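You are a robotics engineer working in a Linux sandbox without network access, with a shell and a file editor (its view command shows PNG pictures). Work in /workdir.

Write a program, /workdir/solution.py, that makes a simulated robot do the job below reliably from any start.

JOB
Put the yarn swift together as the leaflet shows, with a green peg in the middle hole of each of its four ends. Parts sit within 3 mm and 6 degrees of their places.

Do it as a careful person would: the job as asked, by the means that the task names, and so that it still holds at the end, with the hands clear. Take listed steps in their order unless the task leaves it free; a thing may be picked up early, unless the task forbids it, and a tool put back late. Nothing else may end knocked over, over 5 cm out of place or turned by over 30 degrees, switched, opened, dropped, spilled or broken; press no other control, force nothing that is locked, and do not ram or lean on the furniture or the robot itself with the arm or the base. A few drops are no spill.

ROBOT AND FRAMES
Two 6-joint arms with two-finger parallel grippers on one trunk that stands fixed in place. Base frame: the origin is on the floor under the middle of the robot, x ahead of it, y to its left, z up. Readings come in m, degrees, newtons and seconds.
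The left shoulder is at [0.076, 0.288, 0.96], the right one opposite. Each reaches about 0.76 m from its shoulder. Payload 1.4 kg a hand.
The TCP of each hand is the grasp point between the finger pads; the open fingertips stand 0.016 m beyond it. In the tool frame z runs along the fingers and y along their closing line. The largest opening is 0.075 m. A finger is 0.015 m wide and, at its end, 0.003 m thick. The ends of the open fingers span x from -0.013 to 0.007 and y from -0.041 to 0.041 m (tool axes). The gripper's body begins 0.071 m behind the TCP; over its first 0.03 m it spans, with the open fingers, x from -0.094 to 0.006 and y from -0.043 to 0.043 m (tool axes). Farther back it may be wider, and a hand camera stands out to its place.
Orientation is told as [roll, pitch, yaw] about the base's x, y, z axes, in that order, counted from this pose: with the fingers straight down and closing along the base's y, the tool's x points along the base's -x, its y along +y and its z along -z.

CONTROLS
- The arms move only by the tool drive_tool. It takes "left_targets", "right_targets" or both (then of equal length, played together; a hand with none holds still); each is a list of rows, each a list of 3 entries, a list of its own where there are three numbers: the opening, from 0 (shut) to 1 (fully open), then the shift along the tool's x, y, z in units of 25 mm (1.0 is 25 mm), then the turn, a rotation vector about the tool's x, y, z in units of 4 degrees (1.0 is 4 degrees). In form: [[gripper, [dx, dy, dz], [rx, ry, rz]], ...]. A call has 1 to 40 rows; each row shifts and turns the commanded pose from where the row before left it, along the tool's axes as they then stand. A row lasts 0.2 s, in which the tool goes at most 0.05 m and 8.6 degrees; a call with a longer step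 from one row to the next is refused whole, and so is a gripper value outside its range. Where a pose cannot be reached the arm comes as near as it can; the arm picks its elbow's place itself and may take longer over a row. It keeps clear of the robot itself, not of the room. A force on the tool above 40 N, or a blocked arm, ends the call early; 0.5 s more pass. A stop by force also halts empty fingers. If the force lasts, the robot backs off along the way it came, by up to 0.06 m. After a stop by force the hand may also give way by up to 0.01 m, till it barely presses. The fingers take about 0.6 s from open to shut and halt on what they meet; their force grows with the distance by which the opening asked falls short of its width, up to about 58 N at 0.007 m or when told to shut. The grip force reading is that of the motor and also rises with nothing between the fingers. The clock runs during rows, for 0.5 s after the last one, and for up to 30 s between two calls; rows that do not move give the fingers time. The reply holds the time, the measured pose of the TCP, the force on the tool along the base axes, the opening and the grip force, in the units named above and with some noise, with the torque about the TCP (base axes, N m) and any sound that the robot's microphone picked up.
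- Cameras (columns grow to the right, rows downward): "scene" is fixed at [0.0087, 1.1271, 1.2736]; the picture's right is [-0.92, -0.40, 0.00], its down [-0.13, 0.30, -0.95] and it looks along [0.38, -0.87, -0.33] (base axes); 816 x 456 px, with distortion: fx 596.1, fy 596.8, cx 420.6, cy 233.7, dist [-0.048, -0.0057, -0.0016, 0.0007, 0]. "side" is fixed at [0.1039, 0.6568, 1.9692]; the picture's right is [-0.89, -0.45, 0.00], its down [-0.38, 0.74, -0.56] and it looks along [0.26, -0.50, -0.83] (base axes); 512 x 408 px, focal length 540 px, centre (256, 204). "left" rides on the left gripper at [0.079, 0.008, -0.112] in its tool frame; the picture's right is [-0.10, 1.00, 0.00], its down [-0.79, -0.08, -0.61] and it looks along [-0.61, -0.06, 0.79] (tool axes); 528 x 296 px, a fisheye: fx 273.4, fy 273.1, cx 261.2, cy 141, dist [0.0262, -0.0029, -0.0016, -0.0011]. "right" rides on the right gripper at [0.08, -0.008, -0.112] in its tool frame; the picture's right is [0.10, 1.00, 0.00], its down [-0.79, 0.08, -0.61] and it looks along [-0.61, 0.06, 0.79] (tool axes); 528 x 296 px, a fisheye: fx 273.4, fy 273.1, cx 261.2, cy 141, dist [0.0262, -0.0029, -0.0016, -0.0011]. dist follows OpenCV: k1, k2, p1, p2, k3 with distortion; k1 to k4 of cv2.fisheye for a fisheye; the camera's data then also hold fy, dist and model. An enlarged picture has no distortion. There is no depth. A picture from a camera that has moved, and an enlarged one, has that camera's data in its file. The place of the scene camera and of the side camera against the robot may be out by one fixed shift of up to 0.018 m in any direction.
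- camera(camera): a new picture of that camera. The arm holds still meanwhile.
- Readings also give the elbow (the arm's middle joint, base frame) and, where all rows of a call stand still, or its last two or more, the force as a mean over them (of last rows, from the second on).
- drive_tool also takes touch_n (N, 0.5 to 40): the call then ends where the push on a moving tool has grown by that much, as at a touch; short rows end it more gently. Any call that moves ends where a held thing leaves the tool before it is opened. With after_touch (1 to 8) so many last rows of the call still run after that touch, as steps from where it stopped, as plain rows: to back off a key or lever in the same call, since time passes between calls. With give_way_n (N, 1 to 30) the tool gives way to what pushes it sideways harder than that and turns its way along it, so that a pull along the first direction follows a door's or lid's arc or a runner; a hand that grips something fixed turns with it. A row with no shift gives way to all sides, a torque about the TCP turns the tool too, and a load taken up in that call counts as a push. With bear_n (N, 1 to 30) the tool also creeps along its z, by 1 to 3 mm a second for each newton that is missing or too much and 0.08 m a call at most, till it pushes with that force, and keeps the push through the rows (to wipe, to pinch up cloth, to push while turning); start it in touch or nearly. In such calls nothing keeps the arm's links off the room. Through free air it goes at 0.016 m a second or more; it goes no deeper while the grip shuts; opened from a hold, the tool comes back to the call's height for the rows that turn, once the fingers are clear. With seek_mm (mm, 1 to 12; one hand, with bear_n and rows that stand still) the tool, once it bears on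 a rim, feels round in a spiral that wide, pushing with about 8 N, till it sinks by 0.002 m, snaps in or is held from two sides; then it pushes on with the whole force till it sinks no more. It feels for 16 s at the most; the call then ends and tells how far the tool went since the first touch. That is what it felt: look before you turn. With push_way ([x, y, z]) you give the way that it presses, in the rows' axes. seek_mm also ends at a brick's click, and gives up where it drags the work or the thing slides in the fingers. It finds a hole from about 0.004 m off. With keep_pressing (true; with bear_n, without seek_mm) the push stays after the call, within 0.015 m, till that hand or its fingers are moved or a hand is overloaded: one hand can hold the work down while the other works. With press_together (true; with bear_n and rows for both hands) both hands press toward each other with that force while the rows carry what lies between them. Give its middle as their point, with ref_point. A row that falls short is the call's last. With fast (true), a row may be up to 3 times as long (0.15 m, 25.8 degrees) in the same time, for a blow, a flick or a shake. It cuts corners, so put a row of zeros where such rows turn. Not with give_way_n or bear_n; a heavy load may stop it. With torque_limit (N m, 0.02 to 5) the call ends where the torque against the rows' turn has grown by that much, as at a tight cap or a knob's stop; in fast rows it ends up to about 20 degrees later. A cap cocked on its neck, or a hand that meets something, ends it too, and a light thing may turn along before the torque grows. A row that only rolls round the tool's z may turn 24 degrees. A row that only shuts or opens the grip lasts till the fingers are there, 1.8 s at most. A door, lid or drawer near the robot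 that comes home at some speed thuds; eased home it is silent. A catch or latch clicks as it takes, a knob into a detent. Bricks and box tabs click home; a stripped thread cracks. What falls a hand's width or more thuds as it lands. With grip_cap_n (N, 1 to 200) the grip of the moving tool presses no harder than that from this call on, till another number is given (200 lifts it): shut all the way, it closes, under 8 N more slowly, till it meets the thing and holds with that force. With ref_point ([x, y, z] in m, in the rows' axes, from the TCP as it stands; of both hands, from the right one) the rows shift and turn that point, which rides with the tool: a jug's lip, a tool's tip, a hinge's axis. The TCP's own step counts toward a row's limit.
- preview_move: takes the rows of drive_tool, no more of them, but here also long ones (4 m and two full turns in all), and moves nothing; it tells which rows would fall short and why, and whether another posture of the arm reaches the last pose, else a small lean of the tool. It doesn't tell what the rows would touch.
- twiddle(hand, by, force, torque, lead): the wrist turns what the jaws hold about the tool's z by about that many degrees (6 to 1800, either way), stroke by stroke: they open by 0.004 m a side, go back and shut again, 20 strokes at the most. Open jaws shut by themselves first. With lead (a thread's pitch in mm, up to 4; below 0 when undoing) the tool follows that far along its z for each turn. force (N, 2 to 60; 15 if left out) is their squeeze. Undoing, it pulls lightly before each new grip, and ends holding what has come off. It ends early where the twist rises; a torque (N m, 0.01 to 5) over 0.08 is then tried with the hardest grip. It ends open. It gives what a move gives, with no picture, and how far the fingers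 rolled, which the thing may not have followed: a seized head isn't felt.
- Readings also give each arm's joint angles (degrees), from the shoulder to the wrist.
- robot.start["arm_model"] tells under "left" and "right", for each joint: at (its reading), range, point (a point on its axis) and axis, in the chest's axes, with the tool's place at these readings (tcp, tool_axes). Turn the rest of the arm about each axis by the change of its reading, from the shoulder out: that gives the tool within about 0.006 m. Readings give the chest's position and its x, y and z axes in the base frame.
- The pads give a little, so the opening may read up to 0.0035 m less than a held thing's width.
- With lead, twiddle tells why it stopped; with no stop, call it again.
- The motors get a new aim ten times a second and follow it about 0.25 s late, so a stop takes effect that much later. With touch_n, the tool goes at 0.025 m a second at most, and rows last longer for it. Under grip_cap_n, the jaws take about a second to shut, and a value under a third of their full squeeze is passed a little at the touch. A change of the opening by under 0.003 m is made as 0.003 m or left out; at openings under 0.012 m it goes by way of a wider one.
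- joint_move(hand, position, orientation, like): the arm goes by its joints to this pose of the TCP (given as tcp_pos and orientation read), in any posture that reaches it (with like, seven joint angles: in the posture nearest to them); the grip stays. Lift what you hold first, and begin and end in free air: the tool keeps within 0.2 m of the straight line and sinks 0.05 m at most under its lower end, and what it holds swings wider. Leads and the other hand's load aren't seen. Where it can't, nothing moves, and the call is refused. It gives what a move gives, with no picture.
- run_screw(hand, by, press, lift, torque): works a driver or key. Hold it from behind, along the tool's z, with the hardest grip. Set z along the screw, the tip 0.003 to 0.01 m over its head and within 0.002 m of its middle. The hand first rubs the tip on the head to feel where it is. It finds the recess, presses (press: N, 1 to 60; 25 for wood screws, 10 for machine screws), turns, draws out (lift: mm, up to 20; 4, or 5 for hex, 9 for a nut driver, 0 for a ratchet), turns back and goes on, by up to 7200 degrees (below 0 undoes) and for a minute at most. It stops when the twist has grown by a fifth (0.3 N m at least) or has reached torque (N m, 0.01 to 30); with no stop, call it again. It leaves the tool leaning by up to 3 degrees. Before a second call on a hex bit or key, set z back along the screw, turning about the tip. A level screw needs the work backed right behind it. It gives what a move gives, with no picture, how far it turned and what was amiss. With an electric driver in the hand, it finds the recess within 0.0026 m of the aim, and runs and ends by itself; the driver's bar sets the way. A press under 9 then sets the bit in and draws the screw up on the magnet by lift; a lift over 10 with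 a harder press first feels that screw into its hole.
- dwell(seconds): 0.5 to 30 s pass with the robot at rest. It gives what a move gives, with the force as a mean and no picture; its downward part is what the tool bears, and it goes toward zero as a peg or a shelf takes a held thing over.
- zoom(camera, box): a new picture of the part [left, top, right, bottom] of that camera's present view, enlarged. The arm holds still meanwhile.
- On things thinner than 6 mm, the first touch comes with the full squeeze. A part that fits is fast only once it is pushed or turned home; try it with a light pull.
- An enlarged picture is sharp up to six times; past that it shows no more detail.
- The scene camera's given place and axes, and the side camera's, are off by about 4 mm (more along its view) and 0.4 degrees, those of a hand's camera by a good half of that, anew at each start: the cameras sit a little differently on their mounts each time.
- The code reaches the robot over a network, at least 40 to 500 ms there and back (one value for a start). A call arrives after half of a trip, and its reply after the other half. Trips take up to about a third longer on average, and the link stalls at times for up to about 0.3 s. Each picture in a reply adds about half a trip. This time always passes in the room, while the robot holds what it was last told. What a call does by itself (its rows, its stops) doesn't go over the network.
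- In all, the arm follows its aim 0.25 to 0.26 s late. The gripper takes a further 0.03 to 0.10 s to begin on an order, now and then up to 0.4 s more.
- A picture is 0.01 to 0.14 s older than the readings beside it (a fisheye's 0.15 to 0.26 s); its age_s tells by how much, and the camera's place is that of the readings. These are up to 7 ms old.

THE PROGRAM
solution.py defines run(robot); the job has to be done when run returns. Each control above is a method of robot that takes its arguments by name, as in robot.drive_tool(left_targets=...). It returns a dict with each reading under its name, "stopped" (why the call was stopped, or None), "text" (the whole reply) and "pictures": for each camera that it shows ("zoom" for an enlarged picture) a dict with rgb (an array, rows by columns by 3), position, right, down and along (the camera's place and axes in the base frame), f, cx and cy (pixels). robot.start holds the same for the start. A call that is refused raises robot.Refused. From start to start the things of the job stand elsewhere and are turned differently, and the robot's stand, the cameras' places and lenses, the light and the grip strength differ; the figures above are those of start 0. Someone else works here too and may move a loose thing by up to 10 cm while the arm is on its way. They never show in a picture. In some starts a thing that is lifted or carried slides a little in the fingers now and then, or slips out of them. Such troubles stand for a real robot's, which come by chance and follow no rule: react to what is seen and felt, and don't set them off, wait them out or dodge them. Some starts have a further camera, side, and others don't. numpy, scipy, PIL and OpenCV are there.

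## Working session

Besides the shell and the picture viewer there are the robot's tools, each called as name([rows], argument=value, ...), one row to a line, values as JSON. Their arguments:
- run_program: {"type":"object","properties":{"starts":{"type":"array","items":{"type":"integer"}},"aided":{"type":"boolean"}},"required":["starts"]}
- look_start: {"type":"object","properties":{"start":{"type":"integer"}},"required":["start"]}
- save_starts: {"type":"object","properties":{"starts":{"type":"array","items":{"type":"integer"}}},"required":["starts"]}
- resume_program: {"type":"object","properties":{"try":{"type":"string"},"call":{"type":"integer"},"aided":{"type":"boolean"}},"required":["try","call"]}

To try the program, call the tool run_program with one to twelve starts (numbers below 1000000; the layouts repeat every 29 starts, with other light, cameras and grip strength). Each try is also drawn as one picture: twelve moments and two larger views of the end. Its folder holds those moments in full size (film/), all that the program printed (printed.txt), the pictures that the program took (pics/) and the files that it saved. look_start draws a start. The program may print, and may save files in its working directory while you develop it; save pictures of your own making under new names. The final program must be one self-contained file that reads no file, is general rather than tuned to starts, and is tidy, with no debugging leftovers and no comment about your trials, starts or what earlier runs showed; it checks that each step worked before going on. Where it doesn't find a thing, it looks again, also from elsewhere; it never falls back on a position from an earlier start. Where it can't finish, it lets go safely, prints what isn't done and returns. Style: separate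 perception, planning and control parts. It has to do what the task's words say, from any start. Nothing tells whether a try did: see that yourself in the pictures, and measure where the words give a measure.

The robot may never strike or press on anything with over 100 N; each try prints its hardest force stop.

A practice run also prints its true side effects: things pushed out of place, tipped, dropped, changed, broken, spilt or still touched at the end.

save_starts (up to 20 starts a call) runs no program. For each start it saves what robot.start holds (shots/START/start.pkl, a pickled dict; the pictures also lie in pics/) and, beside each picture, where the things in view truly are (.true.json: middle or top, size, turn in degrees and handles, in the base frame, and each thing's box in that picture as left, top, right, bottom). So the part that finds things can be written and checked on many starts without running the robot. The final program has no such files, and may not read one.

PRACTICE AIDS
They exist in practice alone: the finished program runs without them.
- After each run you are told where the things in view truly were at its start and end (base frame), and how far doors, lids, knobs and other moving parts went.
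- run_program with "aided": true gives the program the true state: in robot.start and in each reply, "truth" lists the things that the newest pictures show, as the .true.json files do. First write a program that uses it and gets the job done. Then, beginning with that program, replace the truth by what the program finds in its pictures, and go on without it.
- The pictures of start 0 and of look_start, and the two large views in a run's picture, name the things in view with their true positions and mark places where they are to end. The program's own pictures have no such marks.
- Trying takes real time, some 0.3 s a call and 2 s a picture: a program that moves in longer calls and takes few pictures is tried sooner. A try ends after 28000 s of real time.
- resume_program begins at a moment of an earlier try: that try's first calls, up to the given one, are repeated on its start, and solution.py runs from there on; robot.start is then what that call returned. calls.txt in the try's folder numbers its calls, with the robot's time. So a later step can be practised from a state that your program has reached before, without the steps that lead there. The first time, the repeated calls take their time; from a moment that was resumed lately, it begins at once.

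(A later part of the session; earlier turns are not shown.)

```bash
cd /workdir; cat src/e_job.py
```

```text
SURVEY_POINTS = [(0.45, 0.3), (0.45, 0.03), (0.58, 0.32), (0.72, 0.4), (0.6, 0.05), (0.36, 0.28), (0.33, 0.03)]


class Unfinished(Exception):
    """The job cannot be taken any further."""


@dataclass
class Load:
    """What the working hand holds."""
    name: str
    plan: Transfer
    pose: np.ndarray    # in the tool frame
    origin: np.ndarray  # where it was taken from
    slopes: dict = field(default_factory=dict)  # of the swift's arms, as this hand saw them before it touched them


class Workplace:
    """The two hands, what they know of the table, and their ways of moving and looking about."""

    def __init__(self, robot):
        self.hands = {side: Hand(robot, side) for side in SIDES}
        self.arms = [hand.arm for hand in self.hands.values()]
        self.scene = Scene()
        self.reckoning = Reckoning(self.arms, self.scene)
        self.hand = None    # the hand at work
        self.load = None

    def travel(self, goal):
        hand, load, points = self.hand, self.load, np.zeros((0, 3))
        if load:
            points = carry(load.pose, self.scene.things[load.name].shape.edges["point"][::3])
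        obstacles = self.scene.obstacles(load and load.name)
        return hand.move(*plan_route(hand.arm, hand.pose, goal, hand.opening, points, obstacles))

    def park(self):
        if self.hand:
            self.travel(rest_pose(self.hand.side))
        self.hand = None

    def use(self, side):
        if self.hand is not self.hands[side]:
            self.park()
            self.hand = self.hands[side]
        return self.hand

    def look(self, view=WIDE_VIEW, unsure=(), missing=(), swift_lost=False, far=False):
        """Takes a picture, updates the scene and the arms' models; returns the names seen.

        Unless it looks far, it leaves out distant things that were once seen from nearer.
        """
        scene, hand, load = self.scene, self.hand, self.load
        picture = hand.picture(self.reckoning, view)
        if load:
            shape = scene.things[load.name].shape
            doubt = spread((0.4, 1), 0.5, (0.7, 1.5), 0.7 if shape.boxes else 0.01)
            scene.things[load.name] = Item(shape, picture.tool @ load.pose, doubt, True, inverse(load.pose)[:3, 3])
        sighting = Sighting(picture, scene)
        if swift_lost:
            sighting.find_swift()
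        new = [name for name in missing if sighting.discover(name)]
        scene.things.update(sighting.items)
        limit = FARTHEST_VIEW if far else NEAR_VIEW
        near = [name for name, item in scene.things.items() if name not in BOARDS and not item.held
                and picture.remoteness(item.place) < max(limit, 1.2 * item.remoteness)]
        if scene.built and np.hypot(*(hand.pose - scene.swift)[:2, 3]) < ARM_LENGTH / 2:
            near += scene.built
        wanted = new + near + ([load.name] if load else [])
        guesses = {name: scene.expected(name) for name in scene.things if name in wanted}
        for name in unsure:
            guess = scene.expected(name)
            guesses[name] = replace(guess, spread=spread(3, 3, 3, 3 if guess.shape.boxes else 0.01))
        for name in [*new, *unsure]:
            if name not in scene.built:
                self.reckoning.forget(name)
        sighting.recognise(guesses, unsure)
        self.reckoning.learn(hand.arm, hand.read, sighting.picture.tool, sighting.items, guesses)
        motion = hand.pose @ inverse(sighting.picture.tool)
        scene.update({name: item.moved(motion) for name, item in sighting.items.items()}, unsure)
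        if load and load.name in sighting.items:
            load.pose = inverse(hand.pose) @ scene.things[load.name].pose
        return set(sighting.items)

    def missing(self):
        return [name for name in SHAPES if name not in self.scene.things]

    def survey(self, least=0):
        """Looks the table over with both hands until every thing is found."""
        views = itertools.product((0, 35, -35), SURVEY_POINTS, ("right", "left"))
        for count, (swing, (x, y), side) in enumerate(views):
            if count >= least and not self.missing():
                return
            hand = self.use(side)
            self.travel(overview(hand.arm, (x, y * SIDES[side]), swing))
            self.look(missing=self.missing(), far=True)
        raise Unfinished("could not find the " + ", ".join(self.missing()))

    def lose(self, name, place):
        self.scene.built.pop(name, None)
        self.scene.things.pop(name)
        self.scene.lost[name] = place

    def search(self, name):
        """Looks for a thing that is no longer where it was: nearby first, then all over."""
        place = self.scene.lost[name]
        hand = self.use(min(SIDES, key=lambda side: np.linalg.norm(place - ARM_ROOT[side])))
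        for swing in (0, 40, -40):
            self.travel(overview(hand.arm, place, swing))
            if name in self.look(missing=[name], far=True):
                return
        self.survey()

    def views_of_swift(self, unsure=()):
        """Looks at the swift from side after side, however it was shifted or spun; yields the names seen."""
        scene = self.scene
        wanted = [name for name in (*FEET, *ARMS) if name in scene.built and name not in unsure]
        for swing in (0, 35, -35, 65, -65):
            self.travel(overview(self.hand.arm, scene.swift[:3, 3], swing))
            for swift_lost in (False, True):
                before = scene.swift, scene.spin
                seen = self.look(unsure=unsure, swift_lost=swift_lost, far=True)
                if wanted[-1] in seen and len(seen & set(wanted)) >= min(2, len(wanted)):
                    yield seen
                    break
                scene.swift, scene.spin = before
                scene.arrange(scene.built)

    def search_swift(self):
        if not any(self.views_of_swift()):
            raise Unfinished("could not find the swift")


# ======================================================================================
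# The job
# ======================================================================================

@dataclass(eq=False)
class Step:
    """A part and where it belongs."""
    name: str
    place: np.ndarray   # the part's final pose, in the frame of its host
    host: str           # the part that it goes into; None for the swift's axis or the table
    gate: float         # its height over that place where it meets the pin or the hole
    handles: tuple = ()     # the steps whose pegs the other hand can hold the arms by; first that of the same arm


@dataclass
class Misfit:
    """How a part stands to its seat."""
    height: float
    miss: np.ndarray    # of its leading end from the seat's axis, along the room's x and y
    lean: float
    twist: float

    @classmethod
    def of(cls, item, seat):
        local = inverse(seat) @ item.pose
        end = carry(local, (0, 0, -TENON_LENGTH * (item.shape is PEG))) * (1, 1, 0)
        return cls(local[2, 3], (seat[:3, :3] @ end)[:2], lean_of(local),
                   abs(wrap(yaw_of(local), 180)) if item.shape.boxes else 0.0)


class Builder(Workplace):
    """Takes the parts one by one and fits them."""

    def __init__(self, robot):
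        super().__init__(robot)
        self.helper = None  # while the other hand steadies the swift: that hand, its load and the load's step

    def seat(self, step):
        """The part's place on its host as that was last seen."""
        return (self.scene.things[step.host].pose if step.host else self.scene.swift) @ step.place

    @staticmethod
    def hosts(step):
        """The parts that show where the seat is."""
        return {step.host} if step.host else set(FEET)

    def level_seat(self, step, turned=0.0):
        """The part's place with the swift at rest, and its arms turned on by this much."""
        swift = self.scene.swift
        rest = self.scene.place_of(step.host) if step.host else swift
        return swift @ turn("z", turned) @ inverse(swift) @ rest @ step.place

    def seats(self, step):
        """Where the hand has to bring the part: a peg also turns the arms back square."""
        return [self.level_seat(step, turned) for turned in (0.0, -self.scene.spin)[:1 + (step.name in PEGS)]]

    def steadied(self, step, takes):
        """A way to fit a peg while the other hand holds a seated one: transfer, that one's step and hold; or None."""
        scene, seat = self.scene, self.level_seat(step)
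        for handle in step.handles:
            plans = handle.name in scene.built and plan_steadied(
                self.arms, takes, seat, scene.things[handle.name], scene.swift[:3, 3],
                scene.besides(step.name, handle.name))
            if plans:
                return plans[0], handle, plans[1]
        return None

    def tool_at(self, seat, height):
        """The tool pose that holds the load this high over the seat."""
        return raised(seat, height) @ turn("z", self.load.plan.seat_spin) @ inverse(self.load.pose)

    # ---- taking and letting go

    def spot_again(self, name):
        """Makes sure that a thing is still where the hand is going."""
        if name not in self.look():
            self.hand.move(raised(self.hand.pose, 0.03))
            if name in self.scene.built:
                raise SwiftLost("the swift is not where it was")
            self.lose(name, self.scene.things[name].place)
            raise Mishap(f"the {name} is not where it was")

    def reach_for(self, name, plan, exactly):
        """Brings the open fingers round the part, looking before every step.

        A part on the swift has to be exactly between them: one finger ahead of the other shakes the loose pegs out.
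        """
        hand, grip, things = self.use(plan.arm.side), plan.grip, self.scene.things
        self.scene.reorient(name, plan.spin)
        clear, lined_up = grip.depth + 0.012, False
        edge_on = things[name].shape is DISC and not grip.fine  # is how the camera would see it from the grip
        hand.set_opening(grip.opening)
        self.travel(raised(things[name].pose @ grip.tool, clear + 0.04))
        for count in range(24 if exactly else 16):
            if not lined_up:
                self.spot_again(name)
            elif not edge_on:
                self.look()     # from this low the part may be hard to make out
            grasp = things[name].pose @ grip.tool
            off = (hand.pose - grasp)[:3, 3]
            aside, angle = np.hypot(*off[:2]), apart(hand.pose, grasp)[1]
            near = np.linalg.norm(off) < (0.0025 if exactly else 0.0018) + 0.0002 * count and angle < 2 + 0.1 * count
            centred = (abs(off @ grasp[:3, 1]) < 0.0003 + 0.00003 * count
                       and abs(hand.pose - grasp)[2, 1] < np.radians(0.7 + 0.03 * count))
            if near and (centred or not exactly):
                return
            if aside > 0.015 and off[2] < clear - 0.005:
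                hand.nudge(raised(hand.pose, clear - off[2]))
            lined_up = off[2] < clear + 0.01 and aside < 0.0045 and angle < 4
            hand.nudge(raised(grasp, 0.0 if lined_up else clear))
        if off[2] > 0.003:
            self.scene.snags += [Item(SNAG, grasp @ shift(0, way * grip.opening / 2, 0.012)) for way in (-1, 1)]
        raise Mishap(f"the hand did not get to the {name}")

    def take(self, step, plan):
        """Grips a part, and lifts it unless it is on the pin or in its hole already."""
        name, scene, started = step.name, self.scene, self.is_started(step)
        self.reach_for(name, plan, exactly=started)
        hand, item = self.hand, scene.things[name]
        if started and not item.shape.boxes:
            plan = replace(plan, seat_spin=yaw_of(inverse(self.seat(step)) @ item.pose))
        hand.set_opening(0.0)
        if abs(hand.opening - plan.grip.width) > 0.005:
            hand.set_opening(plan.grip.opening)
            raise Mishap(f"the fingers did not close on the {name}")
        load = self.load = Load(name, plan, inverse(hand.pose) @ item.pose, item.pose, scene.slopes())
        scene.built.pop(name, None)
        if item.shape is SEATED_PEG:
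            scene.things[name] = replace(item, shape=PEG)
            if item.place[2] < TABLE + SOCKET_TOP + 0.005:
                scene.sockets.append(Item(SOCKET, item.pose))
        if not started:
            hand.move(raised(hand.pose, 0.04), pace=0.008)
        if name in self.watch_load():
            offset = carry(load.pose, plan.grip.tool[:3, 3])[1]
            hand.recentre(offset)
            load.pose = shift(y=-offset) @ load.pose

    def holds(self):
        return self.hand.opening > self.load.plan.grip.width - 0.008

    def watch_load(self, view=WIDE_VIEW):
        """Looks at the held part and what is around it; returns the names seen."""
        if not self.holds():
            raise Mishap(f"the {self.load.name} has slipped out")
        return self.look(view)

    def let_go(self):
        hand, name, grip, things = self.hand, self.load.name, self.load.plan.grip, self.scene.things
        shape, pose = things[name].shape, hand.pose @ self.load.pose
        things[name] = Item(SEATED_PEG if shape is PEG and lean_of(pose) < 45 else shape, pose)
        self.load = None
        hand.set_opening(grip.opening)
        hand.move(raised(hand.pose, grip.depth + 0.04), pace=0.012)

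    def leave_in_place(self, step):
        self.let_go()
        self.scene.built[step.name] = self.scene.built.get(step.host, np.eye(4)) @ step.place

    def put_back(self):
        self.load.plan = replace(self.load.plan, seat_spin=0.0)
        self.set_down(self.load.origin)

    def set_down(self, place):
        """Sets the held part on the table, lets go of it and sees where it has come to rest."""
        name = self.load.name
        self.travel(self.tool_at(place, 0.03))
        for _ in range(6):
            self.watch_load()
            height = self.scene.things[name].place[2] - place[2, 3]
            if height < 0.0015:
                break
            self.hand.nudge(self.tool_at(place, 0.004 if height > 0.015 else -0.002))
        self.let_go()
        if name not in self.look(unsure=[name]):
            self.lose(name, place[:3, 3])

    def drag(self, name, plan):
        """Draws a flat part nearer with the shut fingertips."""
        hand, things = self.use(plan.arm.side), self.scene.things

        def touch(height):
            return shift(*things[name].place + height * UP) @ plan.tool

        hand.set_opening(0.0)
        self.travel(touch(0.06))
        for height in (0.02, 0.006, 0.005):
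            self.look()
            hand.nudge(touch(height))
        hand.nudge(touch(-0.007))
        hand.nudge(shift(*plan.way) @ touch(-0.007), touching=True)
        hand.move(raised(hand.pose, 0.05), pace=0.012)
        hand.set_opening(FULL_OPENING)
        self.lose(name, things[name].place + plan.way)

    def fetch(self, step):
        """Takes a part for fitting or, if it lies badly for that, brings it to lie better."""
< truncated lines 330-452 >
...elf.scene
        shape = scene.things[step.name].shape
        if step.name in PEGS:
            if not self.helper and set(PEGS) & set(scene.built):
                self.search_swift()
            self.carry_over(step)
            self.hand.nudge(self.tool_at(self.level_seat(step), step.gate + 0.025), pace=0.02)
            return self.measure(step, close=False)
        poses = [self.tool_at(self.seat(step), step.gate + 0.025) @ shift(y=aside)
                 for aside in ((0.04, -0.04) if step.gate else (0.0,))]
        self.travel(max(poses, key=lambda pose: min(self.hand.arm.margin(pose), 1000 * nearest_gap(
            carry(pose @ load.pose, shape.edges["point"]), scene.besides(step.name, *BOARDS, *scene.built)))))
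        return self.measure(step)

    def hover(self, step, aim, misfit):
        """Brings the held part to rest just over its gate, with its leading end at the aim."""
        for count in range(20):
            height = misfit.height - step.gate
            off = np.linalg.norm(misfit.miss - aim)
            if 0.0015 < height < 0.007 and off < 0.0006 + 0.0001 * count and max(misfit.lean, misfit.twist) < 1.5:
                return
            goal = max(0.0045, 0.25 * height, min(0.012, 0.5 * off))
            self.hand.nudge(shift(*aim) @ self.tool_at(self.level_seat(step), step.gate + goal), pace=0.013)
            misfit = self.measure(step)
        raise Mishap(f"the hand did not come to rest over the {step.name}'s place")

    def dive(self, step, aim):
        """Lowers the hovering part and coaxes it down the bevel; returns how it stands then."""
        push, goal, touching, stalled, last = aim, -0.004, False, 0, np.inf
        for _ in range(8):
            target = shift(*push) @ self.tool_at(self.seat(step), step.gate + goal)
            self.hand.nudge(target, pace=0.015, touching=touching)
            if stalled:
                self.hand.stir(0.001 + 0.0015 * stalled)
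            misfit = self.measure(step)
            height, off = misfit.height - step.gate, misfit.miss - aim
            touching, on_flat = height < 0.0012, height > -0.0005
            stalled, last = (stalled + 1) * (touching and height > last - 0.0003), height
            if height < -0.0055 or on_flat and (stalled or np.linalg.norm(off) > 0.002) or stalled > 2:
                break
            push, goal = (push - off, height - 0.005) if touching else (aim, -0.004)
        return misfit

    def thread(self, step, misfit):
        """Gets the held part started on the pin."""
        aim = np.zeros(2)
        for _ in range(10):
            self.hover(step, aim, misfit)
            misfit = self.dive(step, aim)
            height, off = misfit.height - step.gate, np.linalg.norm(misfit.miss)
            if height < -0.0055:
                return
            if -0.0005 < height < 0.0012:   # on the flat, so it is farther off than the bevel is wide
                aim = 0.7 * aim - 0.6 * unit(misfit.miss) * max(0.0, PIN_BEVEL + 0.0005 - off)
            self.hand.nudge(raised(self.hand.pose, 0.009 - min(height, 0.0)), touching=height < 0.0012)
            misfit = self.measure(step)
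        raise Unfinished(f"the {step.name} would not go in")

    def sink(self, step):
        """Lowers the held part the rest of the way and presses it home."""
        height = Misfit.of(self.scene.things[step.name], self.seat(step)).height
        for _ in range(8):
            self.hand.nudge(self.tool_at(self.seat(step), max(height - 0.022, -0.003)), touching=True)
            if height < 0.019:
                self.hand.press(self.seat(step)[:3, 3], 3.5)
            height = self.measure(step).height
            if height < 0.002:
                return

    def dip(self, step):
        """How much lower the seat is than it would be with the arms level."""
        return (self.level_seat(step) - self.seat(step))[2, 3]

    def sound_out(self, step, touches):
        """Lifts a peg that seemed to bear on its arm at these gaps and dips, and learns from how the arm answers.

        If it did bear, it met the arm at a gap of nothing, so it is nearer or farther than it looks.
        Returns the step with its seat shifted to make up for that, and the dip of the untouched arm.
        """
        (gap, dip), felt = np.median(touches, axis=0), self.hand.bears_down
        self.hand.move(raised(self.hand.pose, 0.007 + max(0.0, -gap)), pace=0.003)
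        self.measure(step)
        seat, droop = self.seat(step), max(0.0, self.dip(step))
        if felt or dip - droop > 0.0005:
            sight = seat[:3, 3] - self.hand.eye
            step = replace(step, place=step.place @ inverse(seat) @ shift(*sight * min(gap, 0.005) / sight[2]) @ seat)
        return step, droop

    def plug_in(self, step):
        """Lowers a peg into its hole by small steps, and turns the arms square with it if they are free.

        A tenon that misses or binds tips the arm instead of sliding in. It is wiggled, and pressed once it is
        well in; the arm has to be level again before the fingers open.
        """
        stalls, presses, droop, touches = 0, 0, 0.0, []
        for count in range(80):
            if len(touches) >= 5:
                (step, droop), stalls, touches = self.sound_out(step, touches), 0, []
            misfit = self.measure(step)
            gap, tipped, askew = misfit.height - step.gate, self.dip(step) - droop, self.scene.spin * (not self.helper)
            above, inside, home = misfit.height - tipped, gap < -0.005, misfit.height < 0.0022 + 0.0002 * presses
            if home and tipped < 0.0007 and (self.helper or tipped > -0.0012) and abs(askew) < 1.5:
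                return
            stalls = (stalls + 1) * ((tipped > 0.0009 or self.hand.bears_down) and not home)
            if stalls and not inside and gap < 0.009:
                touches += [(gap, self.dip(step))] * (3 if self.hand.bears_down else 1)
            if inside and stalls > 1:
                self.hand.press(self.seat(step)[:3, 3], min(3.5 + 1.5 * presses, 8.0))
                stalls, presses = 0, presses + 1
                continue
            lined_up = np.linalg.norm(misfit.miss) < (0.0007 + 0.00002 * count if gap > 0.0005 else 0.0015)
            if gap > 0.0035 or gap > -0.0004 and not (lined_up and misfit.lean < 2):
                goal = step.gate + max(0.002, 0.25 * gap)
            elif stalls:
                goal = above if tipped < 0.002 else misfit.height - 0.0008
            elif gap > -0.002:
                goal = min(above, step.gate) - 0.0011
            elif home:
                goal = max(0.001, misfit.height - 0.0003)
            else:
                goal = max(0.001, above - 0.003)
            seat = self.level_seat(step, -np.clip(askew, -5, 5) * inside)
            wiggle = (-1)**stalls * min(0.0005 * max(stalls - 1, 0), 0.002) * unit((seat[:3, 3] - self.hand.eye)[:2])
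            aside = misfit.miss if inside else wiggle   # once it is in, what is left of the miss is an error of sight
            self.hand.nudge(self.tool_at(shift(*aside) @ seat, goal - droop), pace=0.013 if gap > 0.0035 else 0.003)
        raise Mishap(f"the {step.name} would not go in")

    def deliver(self, step):
        """Fits the held part, lets go of it and checks that it sits."""
        name, started = step.name, self.is_started(step)
        if not step.gate:
            return self.set_down(self.seat(step))
        if not started and not self.prepare(step):
            return
        misfit = None if started else self.approach(step)
        try:
            if name in PEGS:
                self.plug_in(step)
            else:
                if misfit:
                    self.thread(step, misfit)
                self.sink(step)
        except Mishap:
            if not self.is_started(step):   # once it is in, pulling it out again could upset the swift
                raise
        self.leave_in_place(step)
        self.dismiss_helper()
        self.inspect([step], self.look(unsure=[name]))

    def is_started(self, step):
        """Whether the part is on the pin or in its hole."""
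        misfit = Misfit.of(self.scene.things[step.name], self.seat(step))
        return step.name in self.scene.built or (-0.004 < misfit.height < step.gate - 0.004
                                                 and np.linalg.norm(misfit.miss) < 0.005)

    def sits(self, step):
        item, seat = self.scene.things[step.name], self.seat(step)
        misfit = Misfit.of(item, seat)
        if not step.gate:
            return abs(misfit.height) < 0.004 and np.linalg.norm(misfit.miss) < 0.01 and misfit.lean < 3
        off, sight = item.place - seat[:3, 3], unit(item.place - self.hand.eye)
        return np.linalg.norm(off - 0.5 * (off @ sight) * sight) < 0.0027 and misfit.lean < 4.5

    def inspect(self, steps, seen=frozenset()):
        """Looks at parts that should be in place, unless they were just seen there; strikes off those that are not."""
        scene, astray = self.scene, {}

        def unproven(steps, seen):
            shown = [step for step in steps if step.name in seen and seen & self.hosts(step) - {step.name}
                     and scene.things[step.name].seen > 60]
            astray.update({step.name: scene.things[step.name] for step in shown})
            return [step for step in steps if step not in shown or not self.sits(step)]

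        steps = unproven(steps, seen)
        if steps:
            self.hand.wait(3.0)
            for seen in itertools.islice(self.views_of_swift(unsure=[step.name for step in steps]), 3):
                steps = unproven(steps, seen)
                if not steps:
                    break
        for step in steps:
            self.lose(step.name, scene.things[step.name].place)
            if step.name in astray:
                scene.things[step.name] = astray[step.name]

    def recover(self):
        """After a mishap: gets the hands clear, and deals with a part that has left the fingers or shifted in them."""
        hand, load = self.hand, self.load
        if load and not self.holds():
            self.load = None
            self.lose(load.name, (hand.pose @ load.pose)[:3, 3])
            hand.set_opening(load.plan.grip.opening)
        hand.move(raised(hand.pose, max(0.0, TABLE + 0.16 - hand.pose[2, 3])), pace=0.012)
        self.dismiss_helper()
        if self.load and load.name not in self.look() and load.name not in PEGS:
            self.put_back()

    def perform(self, step):
        """Goes on with a part from however things stand, until it is in its place."""
        name, scene, shaken, swift_lost = step.name, self.scene, False, False
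        scene.snags = []
        for attempt in range(14):
            if attempt == 4:
                step = replace(step, handles=())    # steadying the arm may be what fails
            try:
                if shaken:
                    self.recover()
                    shaken = False
                if swift_lost:
                    if self.load and scene.things[name].shape.boxes:    # a bar in the hand would hide the swift
                        self.put_back()
                    self.search_swift()
                    self.inspect([handle for handle in step.handles if handle.name in scene.built])
                    swift_lost = False
                    if list(scene.built) == ["base"]:
                        self.set_base()
                if not self.load:
                    if name in self.missing():
                        self.search(name)
                    if name in scene.built or not step.gate and self.sits(step):
                        return
                    self.fetch(step)
                if self.load:
                    self.deliver(step)
            except Mishap as mishap:
                print(f"Trying again: {mishap}.")
                shaken, swift_lost = True, swift_lost or isinstance(mishap, SwiftLost)
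        raise Unfinished(f"the {name} does not sit in its place")

    # ---- the leaflet's steps

    def peg_steps(self):
        """The pegs, nearest first, each with its hole."""
        scene = self.scene
        holes = [(shift(way * PEG_HOLE, 0, BAR_HEIGHT / 2), arm) for arm in ARMS for way in (-1, 1)]
        pegs = sorted(PEGS, key=lambda name: np.linalg.norm(scene.things[name].place - scene.swift[:3, 3]))
        order = plan_pegs(self.arms, scene, pegs, [scene.place_of(arm) @ place for place, arm in holes])
        steps = {k: Step(name, *holes[k], TENON_LENGTH) for name, k in zip(pegs, order)}
        for k, step in steps.items():
            step.handles = tuple(steps[k ^ other] for other in (1, 2, 3))
        return list(steps.values())

    def set_base(self):
        """Brings the lone base to where there is room to build, and both arms can reach."""
        scene, site = self.scene, plan_site(self.arms, self.scene)
        if site is not None:
            scene.swift, scene.built = site, {}
            self.perform(Step("base", np.eye(4), None, 0.0))
        base = scene.things["base"]
        scene.swift = level(*base.place[:2], TABLE + BAR_HEIGHT / 2, yaw_of(base.pose))
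        scene.built["base"] = np.eye(4)

    def build(self):
        scene = self.scene
        if not scene.built:
            for side in SIDES:
                self.use(side)
            self.survey(least=4)
            self.set_base()
        self.perform(Step("cross foot", turn("z", 90), None, PIN_TOP))
        self.perform(Step("disc", shift(z=DISC_SEAT), None, PIN_TOP - BAR_HEIGHT / 2))
        self.perform(Step("lower arm", shift(z=ARM_SEAT), None, PIN_TOP - ARM_SEAT + BAR_HEIGHT / 2))
        self.perform(Step("upper arm", turn("z", 90), "lower arm", PIN_TOP - ARM_SEAT))
        steps = self.peg_steps()
        for _ in range(6):
            for step in steps:
                self.perform(step)
            self.inspect([step for step in steps if step.name in scene.built])
            if abs(scene.spin) > 3:
                scene.built.pop(steps[-1].name, None)
            if all(name in scene.built for name in PEGS):
                return
        raise Unfinished("the pegs do not stay in their places")

    def undone(self):
        return [name for name in SHAPES if name not in (*BOARDS, *self.scene.built)]

    def withdraw(self):
        """Puts back whatever the hand still holds, and parks it."""
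        if self.load:
            with contextlib.suppress(Mishap):
                self.put_back()
        self.dismiss_helper()
        self.park()


def run(robot):
    builder = Builder(robot)
    try:
        builder.build()
        print("The yarn swift is together.")
    except (Unfinished, Mishap, robot.Refused) as reason:
        print(f"Not finished: {reason}. Not in place: {', '.join(builder.undone()) or 'no part that it knows of'}.")
    try:
        builder.withdraw()
    except (Mishap, robot.Refused) as reason:
        print(f"The hands are not parked: {reason}.")
```

```bash
cd /workdir; sed -n 326,456p src/e_job.py
```

```text
        self.lose(name, things[name].place + plan.way)

    def fetch(self, step):
        """Takes a part for fitting or, if it lies badly for that, brings it to lie better."""
        name, scene, seats, started = step.name, self.scene, self.seats(step), self.is_started(step)
        scene.settle(name)
        takes = ways_to_take(self.arms, scene.things[name], scene.besides(name), fitting=False)
        plans = not started and self.steadied(step, takes)
        plan = plans[0] if plans else plan_transfer(takes, seats, scene.besides(name))
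        if not started and (not plan or plan.cost > CLASH):
            if scene.things[name].remoteness > NEAR_VIEW and name not in scene.lost:
                return self.lose(name, scene.things[name].place)    # so that it is looked at from nearer
            relay = plan_relay(self.arms, scene, name, takes, seats)
            drag = name == "disc" and (not relay or relay[1].cost > CLASH) and plan_drag(self.arms, scene, name)
            if drag:
                return self.drag(name, drag)
            if relay:
                self.take(step, relay[1])
                return self.set_down(relay[0])
        if plan:
            self.take(step, plan)
        elif scene.snags:
            scene.snags = []
        else:
            raise Unfinished(f"the {name} is out of reach")

    # ---- fitting

    def measure(self, step, close=True):
        """The held part's misfit, from one picture that shows both the part and its seat."""
        view = WIDE_VIEW
        if close and step.name in PEGS:
            around = carry(self.seat(step), corners((-0.04, -0.04, 0), (0.04, 0.04, 0)))
            top = carry(self.hand.pose @ self.load.pose, [(0, 0, PEG_LENGTH + 0.005)])
            view = self.hand.view_of(np.r_[around, top])
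        for view in (view, WIDE_VIEW):
            seen = self.watch_load(view)
            if step.name in seen and seen & self.hosts(step):
                return Misfit.of(self.scene.things[step.name], self.seat(step))
        if step.name in seen:
            raise SwiftLost("the swift is not where it was")
        raise Mishap(f"the {step.name} cannot be made out between the fingers")

    def carry_over(self, step):
        """Brings the held peg over its place, higher than the seated ones."""
        if not self.travel(self.tool_at(self.level_seat(step), step.gate + PEG_LENGTH + 0.015)):
            raise Mishap(f"the hand did not get over the {step.name}'s place")

    def steady(self, step, handle, plan):
        """Has the other hand hold a seated peg.

        An arm tips at a light touch, and as it springs back it shakes the loose pegs out.
        """
        worker, load = self.hand, self.load
        if worker.pose[1, 3] * SIDES[worker.side] < 0:    # it stands in the other arm's way
            self.carry_over(step)
        self.hand, self.load, self.scene.other_hand = self.hands[plan.arm.side], None, [Item(HAND, worker.pose)]
        try:
            self.take(handle, plan)
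        finally:
            self.helper = self.hand, self.load, handle
            self.hand, self.load, self.scene.other_hand = worker, load, [Item(HAND, self.hand.pose)]

    def ease_off(self, step):
        """Moves a held peg in its hole until it hangs just clear of its arm and the arms lie as they did at rest.

        Arms that drop back level, even by half a degree, can shake the loose pegs out.
        """
        scene, load, last = self.scene, self.load, np.inf
        for count in range(10):
            seen = [name for name in self.look() if scene.things[name].doubt[4, 4] < np.radians(0.4)**2]
            tilt = sum((slope - load.slopes[name] for name, slope in scene.slopes().items() if name in seen), 0 * UP)
            lift = Misfit.of(scene.things[step.name], self.seat(step)).height
            unmoved = np.linalg.norm(tilt - last) < np.radians(0.08)
            if unmoved and lift > 0.0006 and np.linalg.norm(tilt) < np.radians(0.45):
                load.slopes, tilt = scene.slopes(), 0 * UP      # arms that do not follow the hand are at rest
            last = tilt
            lift = np.clip(lift, 0.0, 0.01 if count < 6 else 0.0009)    # in the end, a peg that binds may stay high
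            if np.linalg.norm(tilt) < np.radians(0.16 + 0.02 * count) and lift < 0.0018 + 0.0001 * count:
                return
            levelled = swayed(scene.things["disc"].place, np.r_[0, 0, 0, np.cross(UP, tilt)]) @ self.hand.pose
            self.hand.nudge(raised(levelled, 0.0009 - lift), pace=0.002)

    def dismiss_helper(self):
        """Has the other hand level the arm that it holds, let go and wait aside."""
        if not self.helper:
            return
        worker, load = self.hand, self.load
        (self.hand, self.load, handle), self.helper = self.helper, None
        self.scene.other_hand = [Item(HAND, worker.pose)]
        try:
            if self.load:
                self.ease_off(handle)
                self.leave_in_place(handle)
            else:
                self.hand.move(raised(self.hand.pose, 0.07), pace=0.012)
            self.park()
        finally:
            self.hand, self.load, self.scene.other_hand = worker, load, []

    def prepare(self, step):
        """Plans anew for the held part, since the swift may have been moved; returns whether it is still held.

        It has the arm steadied where that can be done, and sets the part down if this grip will no longer do.
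        """
        name, load, scene, seats = step.name, self.load, self.scene, self.seats(step)
        takes = [replace(load.plan, cost=0.0)]
        plans = self.steadied(step, takes)
        if plans:
            load.plan = plans[0]
            self.steady(step, *plans[1:])
            return True
        plan = plan_transfer(takes, seats, scene.besides(name))
        awkward = not plan or plan.cost > CLASH
        relay = awkward and name not in PEGS and plan_relay(self.arms, scene, name, takes, seats)
        if relay:
            load.plan = relay[1]
            self.set_down(relay[0])
            return False
        if not plan:
            raise Unfinished(f"the {name}'s place is out of reach")
        load.plan = plan
        return True

    def approach(self, step):
        """Brings the held part near its seat, to where the camera has a free view of the pin or hole."""
        load, scene = self.load, self.scene
        shape = scene.things[step.name].shape
        if step.name in PEGS:
            if not self.helper and set(PEGS) & set(scene.built):
                self.search_swift()
```

```bash
cd /workdir; cat src/d_control.py; cat dev/z_debug.py
```

```text
# ======================================================================================
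# Control
# ======================================================================================

ROW_SHIFT, ROW_TURN, ROWS_PER_CALL = 0.025, 4.0, 40
LARGEST_LAG = spread(20, 25, 4, 4)
WIDE_VIEW = np.radians([-41, -31, 41, 31])


class Mishap(Exception):
    """A step went wrong in a way that calls for a fresh look and another go."""


class SwiftLost(Mishap):
    """The swift is not where it was last seen."""


class Hand:
    """One arm with its gripper and camera; all poses are true ones, as far as they are known."""

    def __init__(self, robot, side):
        self.robot, self.side, self.arm = robot, side, ArmModel(side)
        self._note(robot.start)
        shot = robot.start["pictures"][side]
        self.focal, self.centre, self.size = shot["f"], (shot["cx"], shot["cy"]), shot["rgb"].shape[1::-1]
        self.mount = self.told_mount = inverse(self.read) @ camera_pose(shot)
        self.aim, self.order = self.read, min(1.0, self.opening / FULL_OPENING)
        self.lag, self.trail, self.gains = np.zeros(6), np.zeros(6), None

    def _note(self, reply):
        angles = reply[f"{self.side}_orientation"]
        self.read = rigid(Rotation.from_euler("xyz", angles, degrees=True).as_matrix() @ FINGERS_DOWN,
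                          reply[f"{self.side}_tcp_pos"])
        self.opening = reply[f"{self.side}_gripper_width"]

    @property
    def pose(self):
        return self.arm.true_pose(self.read)

    @property
    def eye(self):
        return (self.pose @ self.mount)[:3, 3]

    @property
    def strain(self):
        """By how much a push or the arm's weight keeps the reading from the aim, beyond the joints' play."""
        return sway_between(self.read, forward(self.side, joints_of(self.side, self.aim)[0] - self.trail))

    @property
    def bears_down(self):
        return self.strain[2] < -0.0045

    def _drive(self, aims):
        """Sends the commanded pose through the aims; returns whether the arm could reach them all."""
        aims = [self.aim, *aims, aims[-1]]
        steps = [untwist(inverse(first) @ second) for first, second in zip(aims, aims[1:])]
        rows = [[self.order, (step[:3] / ROW_SHIFT).tolist(), (np.degrees(step[3:]) / ROW_TURN).tolist()]
                for step in steps]
        for step in np.diff(joints_of(self.side, np.array(aims))[0], axis=0):
            self.trail = np.clip(self.trail + step, -JOINT_PLAY, JOINT_PLAY)
        reached = True
        for first in range(0, len(rows), ROWS_PER_CALL):
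            reply = self.robot.drive_tool(**{f"{self.side}_targets": rows[first:first + ROWS_PER_CALL]})
            self._note(reply)
            if reply["stopped"]:
                self.aim = self.read
                raise Mishap(f"the {self.side} hand was stopped ({reply['stopped']})")
            reached &= "out of reach" not in reply["text"]
        reached &= np.all(abs(sway_between(self.read, aims[-1])) < LARGEST_LAG)
        self.aim = aims[-1] if reached else self.read
        return reached

    def _glide(self, waypoints, pace):
        """Rows' aims through the waypoints, easing in and out of each leg.

        The arm strays from its readings where the joints' errors change quickly, so it goes slowly there.
        """
        aims, start, shares = [], self.aim, np.linspace(0, 1, 9)
        for end in waypoints:
            poses = blend(self.side, start, end, shares)
            joints, errors = joints_of(self.side, np.array(poses))[0], [self.arm.joint_errors(pose) for pose in poses]
            steps = np.c_[np.array([apart(*pair) for pair in zip(poses, poses[1:])]) / (pace, 4),
                          np.diff(joints, axis=0) / 4.5, np.diff(errors, axis=0) / 0.6]
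            rows = np.r_[0, np.cumsum(abs(steps).max(axis=1))]
            count = int(np.ceil(rows[-1] - 0.01))
            eased = rows[-1] * (1 - np.cos(np.pi * np.arange(1, count) / max(count, 1))) / 2
            aims += blend(self.side, start, end, np.interp(eased, rows, shares)) + [end] * (count > 0)
            start = end
        return aims or [start]

    def move(self, *waypoints, pace=0.025):
        """Goes through free air; returns whether it has come near the last waypoint."""
        for path in (waypoints, waypoints[-1:]):
            if self._drive(self._glide([self.arm.read_pose(pose) for pose in path], pace)):
                break
        return apart(self.pose, waypoints[-1])[0] < 0.03

    def nudge(self, goal, pace=0.008, touching=False):
        """Goes to a pose nearby, making up for the arm's sag and for the play of joints that turn back."""
        start = joints_of(self.side, self.aim)[0] - self.trail
        if not touching:
            self.lag = np.clip(self.strain, -spread(8, 8, 3, 3), spread(8, 15, 3, 3))
        goal = self.arm.read_pose(goal)
        end = joints_of(self.side, swayed(goal[:3, 3], self.lag) @ goal)[0]
        trail = np.where(abs(end - start) > JOINT_PLAY / 4, np.sign(end - start) * JOINT_PLAY, self.trail)
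        self._drive(self._glide([forward(self.side, joints + trail) for joints in (start, end)], pace))

    def give(self, point):
        """The motion by which the soft arm yields to one newton that pushes up at the point."""
        joints, tip = joints_of(self.side, self.read)[0], self.pose[:3, 3]
        slopes = np.array([sway_between(self.read, forward(self.side, joints + 0.01 * step)) for step in np.eye(6)])
        slopes /= np.radians(0.01)
        return slopes.T @ (slopes @ np.r_[UP, np.cross(point - tip, UP)] / JOINT_STIFFNESS)

    def press(self, point, force):
        """Pushes straight down at the point with about this force, and lets up again."""
        low = swayed(self.aim[:3, 3], -force * self.give(point)) @ self.aim
        self._drive(blend(self.side, self.aim, low, [0.2, 0.4, 0.6, 0.8, 1, 1, 1, 0.6, 0.3, 0]))

    def stir(self, radius):
        """Circles sideways about the present aim, to free a part that rests on a rim."""
        angles = np.radians(np.arange(0, 481, 40))
        self._drive([shift(radius * np.cos(angle), radius * np.sin(angle)) @ self.aim for angle in angles] + [self.aim])

    def set_opening(self, opening):
        self.order = opening / FULL_OPENING
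        self._drive([self.aim] * 3)

    def wait(self, seconds):
        self._note(self.robot.dwell(seconds=seconds))

    def view_of(self, points):
        """The angles, left, top, right and bottom, within which the camera sees the points."""
        local = carry(inverse(self.pose @ self.mount), points)
        angles = unit(local[:, :2]) * np.arctan2(np.hypot(local[:, 0], local[:, 1]), local[:, 2])[:, None]
        return np.r_[angles.min(axis=0) - 0.05, angles.max(axis=0) + 0.05]

    def picture(self, reckoning, view):
        box = np.clip(view * self.focal + np.tile(self.centre, 2), 0, np.tile(self.size, 2))
        shot = self.robot.zoom(camera=self.side, box=[int(edge) for edge in box])["pictures"]["zoom"]
        self.read = camera_pose(shot) @ inverse(self.told_mount)
        picture = Picture(shot, self.mount, *reckoning.expect(self.arm, self.read), self.opening, self.gains)
        self.gains = picture.gains
        return picture

    def recentre(self, offset):
        """Takes in that the camera shows the middle of the jaws this far along the tool's y."""
        self.mount = shift(y=-offset) @ self.mount
        self.arm.errors[self.arm.TOOL] += (0, 1000 * offset, 0)




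# ---- development tracing (not part of the final program)
import pickle as _pickle, time as _time, traceback as _tb, io as _io, base64 as _b64, zlib as _zl
_LOG = open("trace.txt", "w")
_REC, _LOOKS = [], {}
_STATE = dict(call=0, t=0.0, last={})
def _p(*a): print(*a, file=_LOG, flush=True)
def _f(v, n=1): return "[" + " ".join(f"{x:.{n}f}" for x in np.ravel(v)) + "]"
def _d(a, b):
    e = untwist(inverse(a) @ b); return _f(e[:3] * 1000) + _f(np.degrees(e[3:]))
class _Robot:
    def __init__(self, robot): self._r, self.start, self.Refused = robot, robot.start, robot.Refused
    def __getattr__(self, name):
        def call(**kw):
            r = getattr(self._r, name)(**kw)
            _STATE["call"] += 1; _STATE["t"] = r.get("time_s", _STATE["t"]); _STATE["last"] = r
            keep = {k: v for k, v in r.items() if k not in ("pictures", "text", "arm_model")}
            keep["pictures"] = {c: {k: v for k, v in p.items() if k != "rgb"} for c, p in (r.get("pictures") or {}).items()}
            _REC.append((name, kw, keep))
            for line in r.get("text", "").splitlines():
                if "sound" in line or "heard" in line or "stopped" in line or "short" in line: _p("   !!", _STATE["call"], line[:200])
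            return r
        return call
def _dumps(obj):
    names = {id(v): k for k, v in globals().items() if isinstance(v, Shape) or isinstance(v, type) and v.__module__ == Shape.__module__}
    class P(_pickle.Pickler):
        def persistent_id(s, o): return "robot" if isinstance(o, _Robot) else names.get(id(o))
    f = _io.BytesIO(); P(f, 4).dump(obj); return _zl.compress(f.getvalue())
def _loads(blob, robot):
    class U(_pickle.Unpickler):
        def persistent_load(s, k): return robot if k == "robot" else globals()[k]
    return U(_io.BytesIO(_zl.decompress(blob))).load()
def _wrap(cls, name, before=None, after=None):
    inner = getattr(cls, name)
    def outer(self, *a, **k):
        if before: before(self, *a, **k)
        out = inner(self, *a, **k)
        if after: after(self, out, *a, **k)
        return out
    setattr(cls, name, outer)
_SHORT = {"one board": "B1", "other board": "B2", "base": "ba", "cross foot": "ft", "lower arm": "lo", "upper arm": "up", "disc": "di",
          "first peg": "p1", "second peg": "p2", "third peg": "p3", "fourth peg": "p4"}
_TRUE = {"base": "swift base", "cross foot": "dark cross foot", "disc": "bearing disc", "lower arm": "swift arm", "upper arm": "swift arm"}
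def _off(name, item):
    c = [t["centre"][:2] for t in _STATE["last"].get("truth") or [] if t["name"].endswith(_TRUE.get(name) or ("yarn peg" if "peg" in name else "board"))]
    return min((item.place[:2] - np.array(x) for x in c), key=np.linalg.norm) * 1000 if c else None
def _mis(self, step):
    m = Misfit.of(self.scene.things[step.name], self.seat(step))
    return f"h{1000 * m.height:.1f} m{_f(1000 * (turn('z', 180 - yaw_of(self.hand.pose))[:2, :2] @ m.miss))} l{m.lean:.1f} t{m.twist:.1f}"
def _looked(self, seen, *a, **k):
    th, step = self.scene.things, _STATE.get("step")
    if self.load and step and self.load.name != step.name: step = _STATE.get("steps", {}).get(self.load.name, step)
    s = " ".join(f"{_SHORT.get(n, n)}{min(99, th[n].support * 100):.0f}" for n in th if n in seen)
    offs = [o for o in (_off(n, th[n]) for n in seen) if o is not None]
    if offs: s += " W" + _f(np.median(offs, axis=0), 0)
    if step and step.name in seen and self.scene.swift is not None:
        if self.load or k.get("unsure"): s += " " + _mis(self, step)
        if self.load and step.name in PEGS: s += f" above{1000 * Misfit.of(th[step.name], self.level_seat(step)).height:.1f}"
        if self.load and apart(self.load.pose, inverse(self.load.plan.grip.tool))[1] > 2.5: s += " hand" + _d(inverse(self.load.plan.grip.tool), self.load.pose)
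        if not self.load and not k.get("unsure") and "plan" in _STATE: s += " grasp" + _d(th[step.name].pose, self.hand.pose @ inverse(_STATE["plan"].grip.tool))
    if self.load and getattr(self.load, "slopes", None) and self.load.name in PEGS:
        s += " dt" + _f([np.degrees((v - self.load.slopes[n]) @ th[n].pose[:3, 0]) if n in seen else 9 for n, v in self.scene.slopes().items()], 2)
    if "lower arm" in self.scene.built and abs(self.scene.spin) > 1: s += f" spin{self.scene.spin:.1f}"
    if k.get("swift_lost"): s += " SWIFT" + _f(self.scene.swift[:2, 3], 3) + f"y{yaw_of(self.scene.swift):.0f}"
    if k.get("missing"):
        s += "\n      " + " ".join(f"{_SHORT[n]}{_f(th[n].place, 3)}y{yaw_of(th[n].pose):.0f}l{lean_of(th[n].pose):.1f}" for n in k["missing"] if n in th)
    _p(f"  #{_STATE['call']} {self.hand.side[0]} {s}")
def _looking(self, *a, **k): _LOOKS[_STATE["call"] + 1] = _dumps((self, a, k, _STATE.get("step")))
_wrap(Workplace, "look", before=_looking, after=_looked)
def _taking(self, step, plan, *a, **k):
    _STATE["plan"], name = plan, step.name
    _STATE.setdefault("steps", {})[name] = step
    _p(f"TAKE {name} #{_STATE['call']} t={_STATE['t']} {plan.arm.side} tilt {lean_of(plan.grip.tool):.0f} x{plan.grip.tool[0,3]*1000:.0f} spins {plan.spin} {plan.seat_spin} cost {plan.cost:.0f} at {_f(self.scene.things[name].place, 3)}")
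_wrap(Builder, "take", before=_taking)
def _performing(self, step):
    _STATE.update(step=step); _STATE.pop("plan", None)
    if step.name not in self.scene.built:
        _LOOKS[-_STATE["call"]] = _dumps((self, (), {}, step))
        _p(f"STEP {step.name} #{_STATE['call']} seat {_f(self.seat(step)[:3,3],3)} yaw {yaw_of(self.seat(step)):.0f} errors", *[_f(a.errors[:6]) + _f(a.errors[9:12], 0) for a in self.arms])
_wrap(Builder, "perform", before=_performing)
for _n in ("search", "search_swift", "survey", "dive", "sink", "plug_in", "let_go", "recover", "lose", "drag", "set_down", "steady", "put_back", "ease_off"):
    _wrap(Builder, _n, before=lambda self, *a, _n=_n, **k: _p("   >", _n, *[_f(1000 * (x[:3, 3] if x.ndim == 2 else x)) if isinstance(x, np.ndarray) else _f(1000 * x.way) + _f(lean_of(x.tool)) if isinstance(x, Drag) else f"{x.arm.side} tilt {lean_of(x.grip.tool):.0f} spin {x.spin}" if isinstance(x, Transfer) else x for x in a if not isinstance(x, Step)]))
_peg_steps = Builder.peg_steps
def _kept_steps(self):
    self.steps = getattr(self, "steps", None) or _peg_steps(self)
    return self.steps
Builder.peg_steps = _kept_steps
def _sounded(self, out, step, touches):
    _p("    sound_out", _f(1000 * np.median(touches, axis=0)), "droop", _f(1000 * out[1]), _d(step.place, out[0].place))
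_wrap(Builder, "sound_out", after=_sounded)
_wrap(Hand, "stir", after=lambda self, out, r: _p(f"    stir {1000 * r:.1f}"))
_wrap(Hand, "press", after=lambda self, out, point, force: _p(f"    press {force:.0f}"))
_wrap(Hand, "nudge", after=lambda self, out, *a, **k: _p(f"     nudge err{_f((self.pose - a[0])[:3, 3] * 1000)} lag{_f(self.lag[:3] * 1000)} F{_f(_STATE['last'][self.side + '_force'], 0)} w{self.opening*1000:.1f}"))
_wrap(Hand, "set_opening", after=lambda self, out, o: _p(f"     jaw {o*1000:.0f} -> {self.opening*1000:.1f}"))
def print(*a, _print=print, **k):
    _print(*a, **k)
    if "file" not in k: _p("SAID", *a)
_run, _RESUME = run, None
def run(robot):
    t0 = _time.time(); wrapped = _Robot(robot)
    if _RESUME:
        state = _loads(_b64.b64decode(_RESUME), wrapped)[0]
        Builder.__init__ = lambda self, robot: vars(self).update(vars(state))
        vars(state).setdefault("helper", None); vars(state.scene).setdefault("other_hand", [])
        if hasattr(state, "steps") and isinstance(state.steps[0].handles[0], str):
            by = {s.name: s for s in state.steps}
            for s in state.steps: s.handles = tuple(by[n] for n in s.handles)
    try: _run(wrapped)
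    except Exception:
        _p(_tb.format_exc()); raise
    finally:
        _p(f"END real {_time.time() - t0:.0f}s cpu {_time.process_time():.0f}s calls {_STATE['call']}")
        _pickle.dump(dict(start=robot.start, calls=_REC, looks=_LOOKS), open("rec.pkl", "wb"))
```

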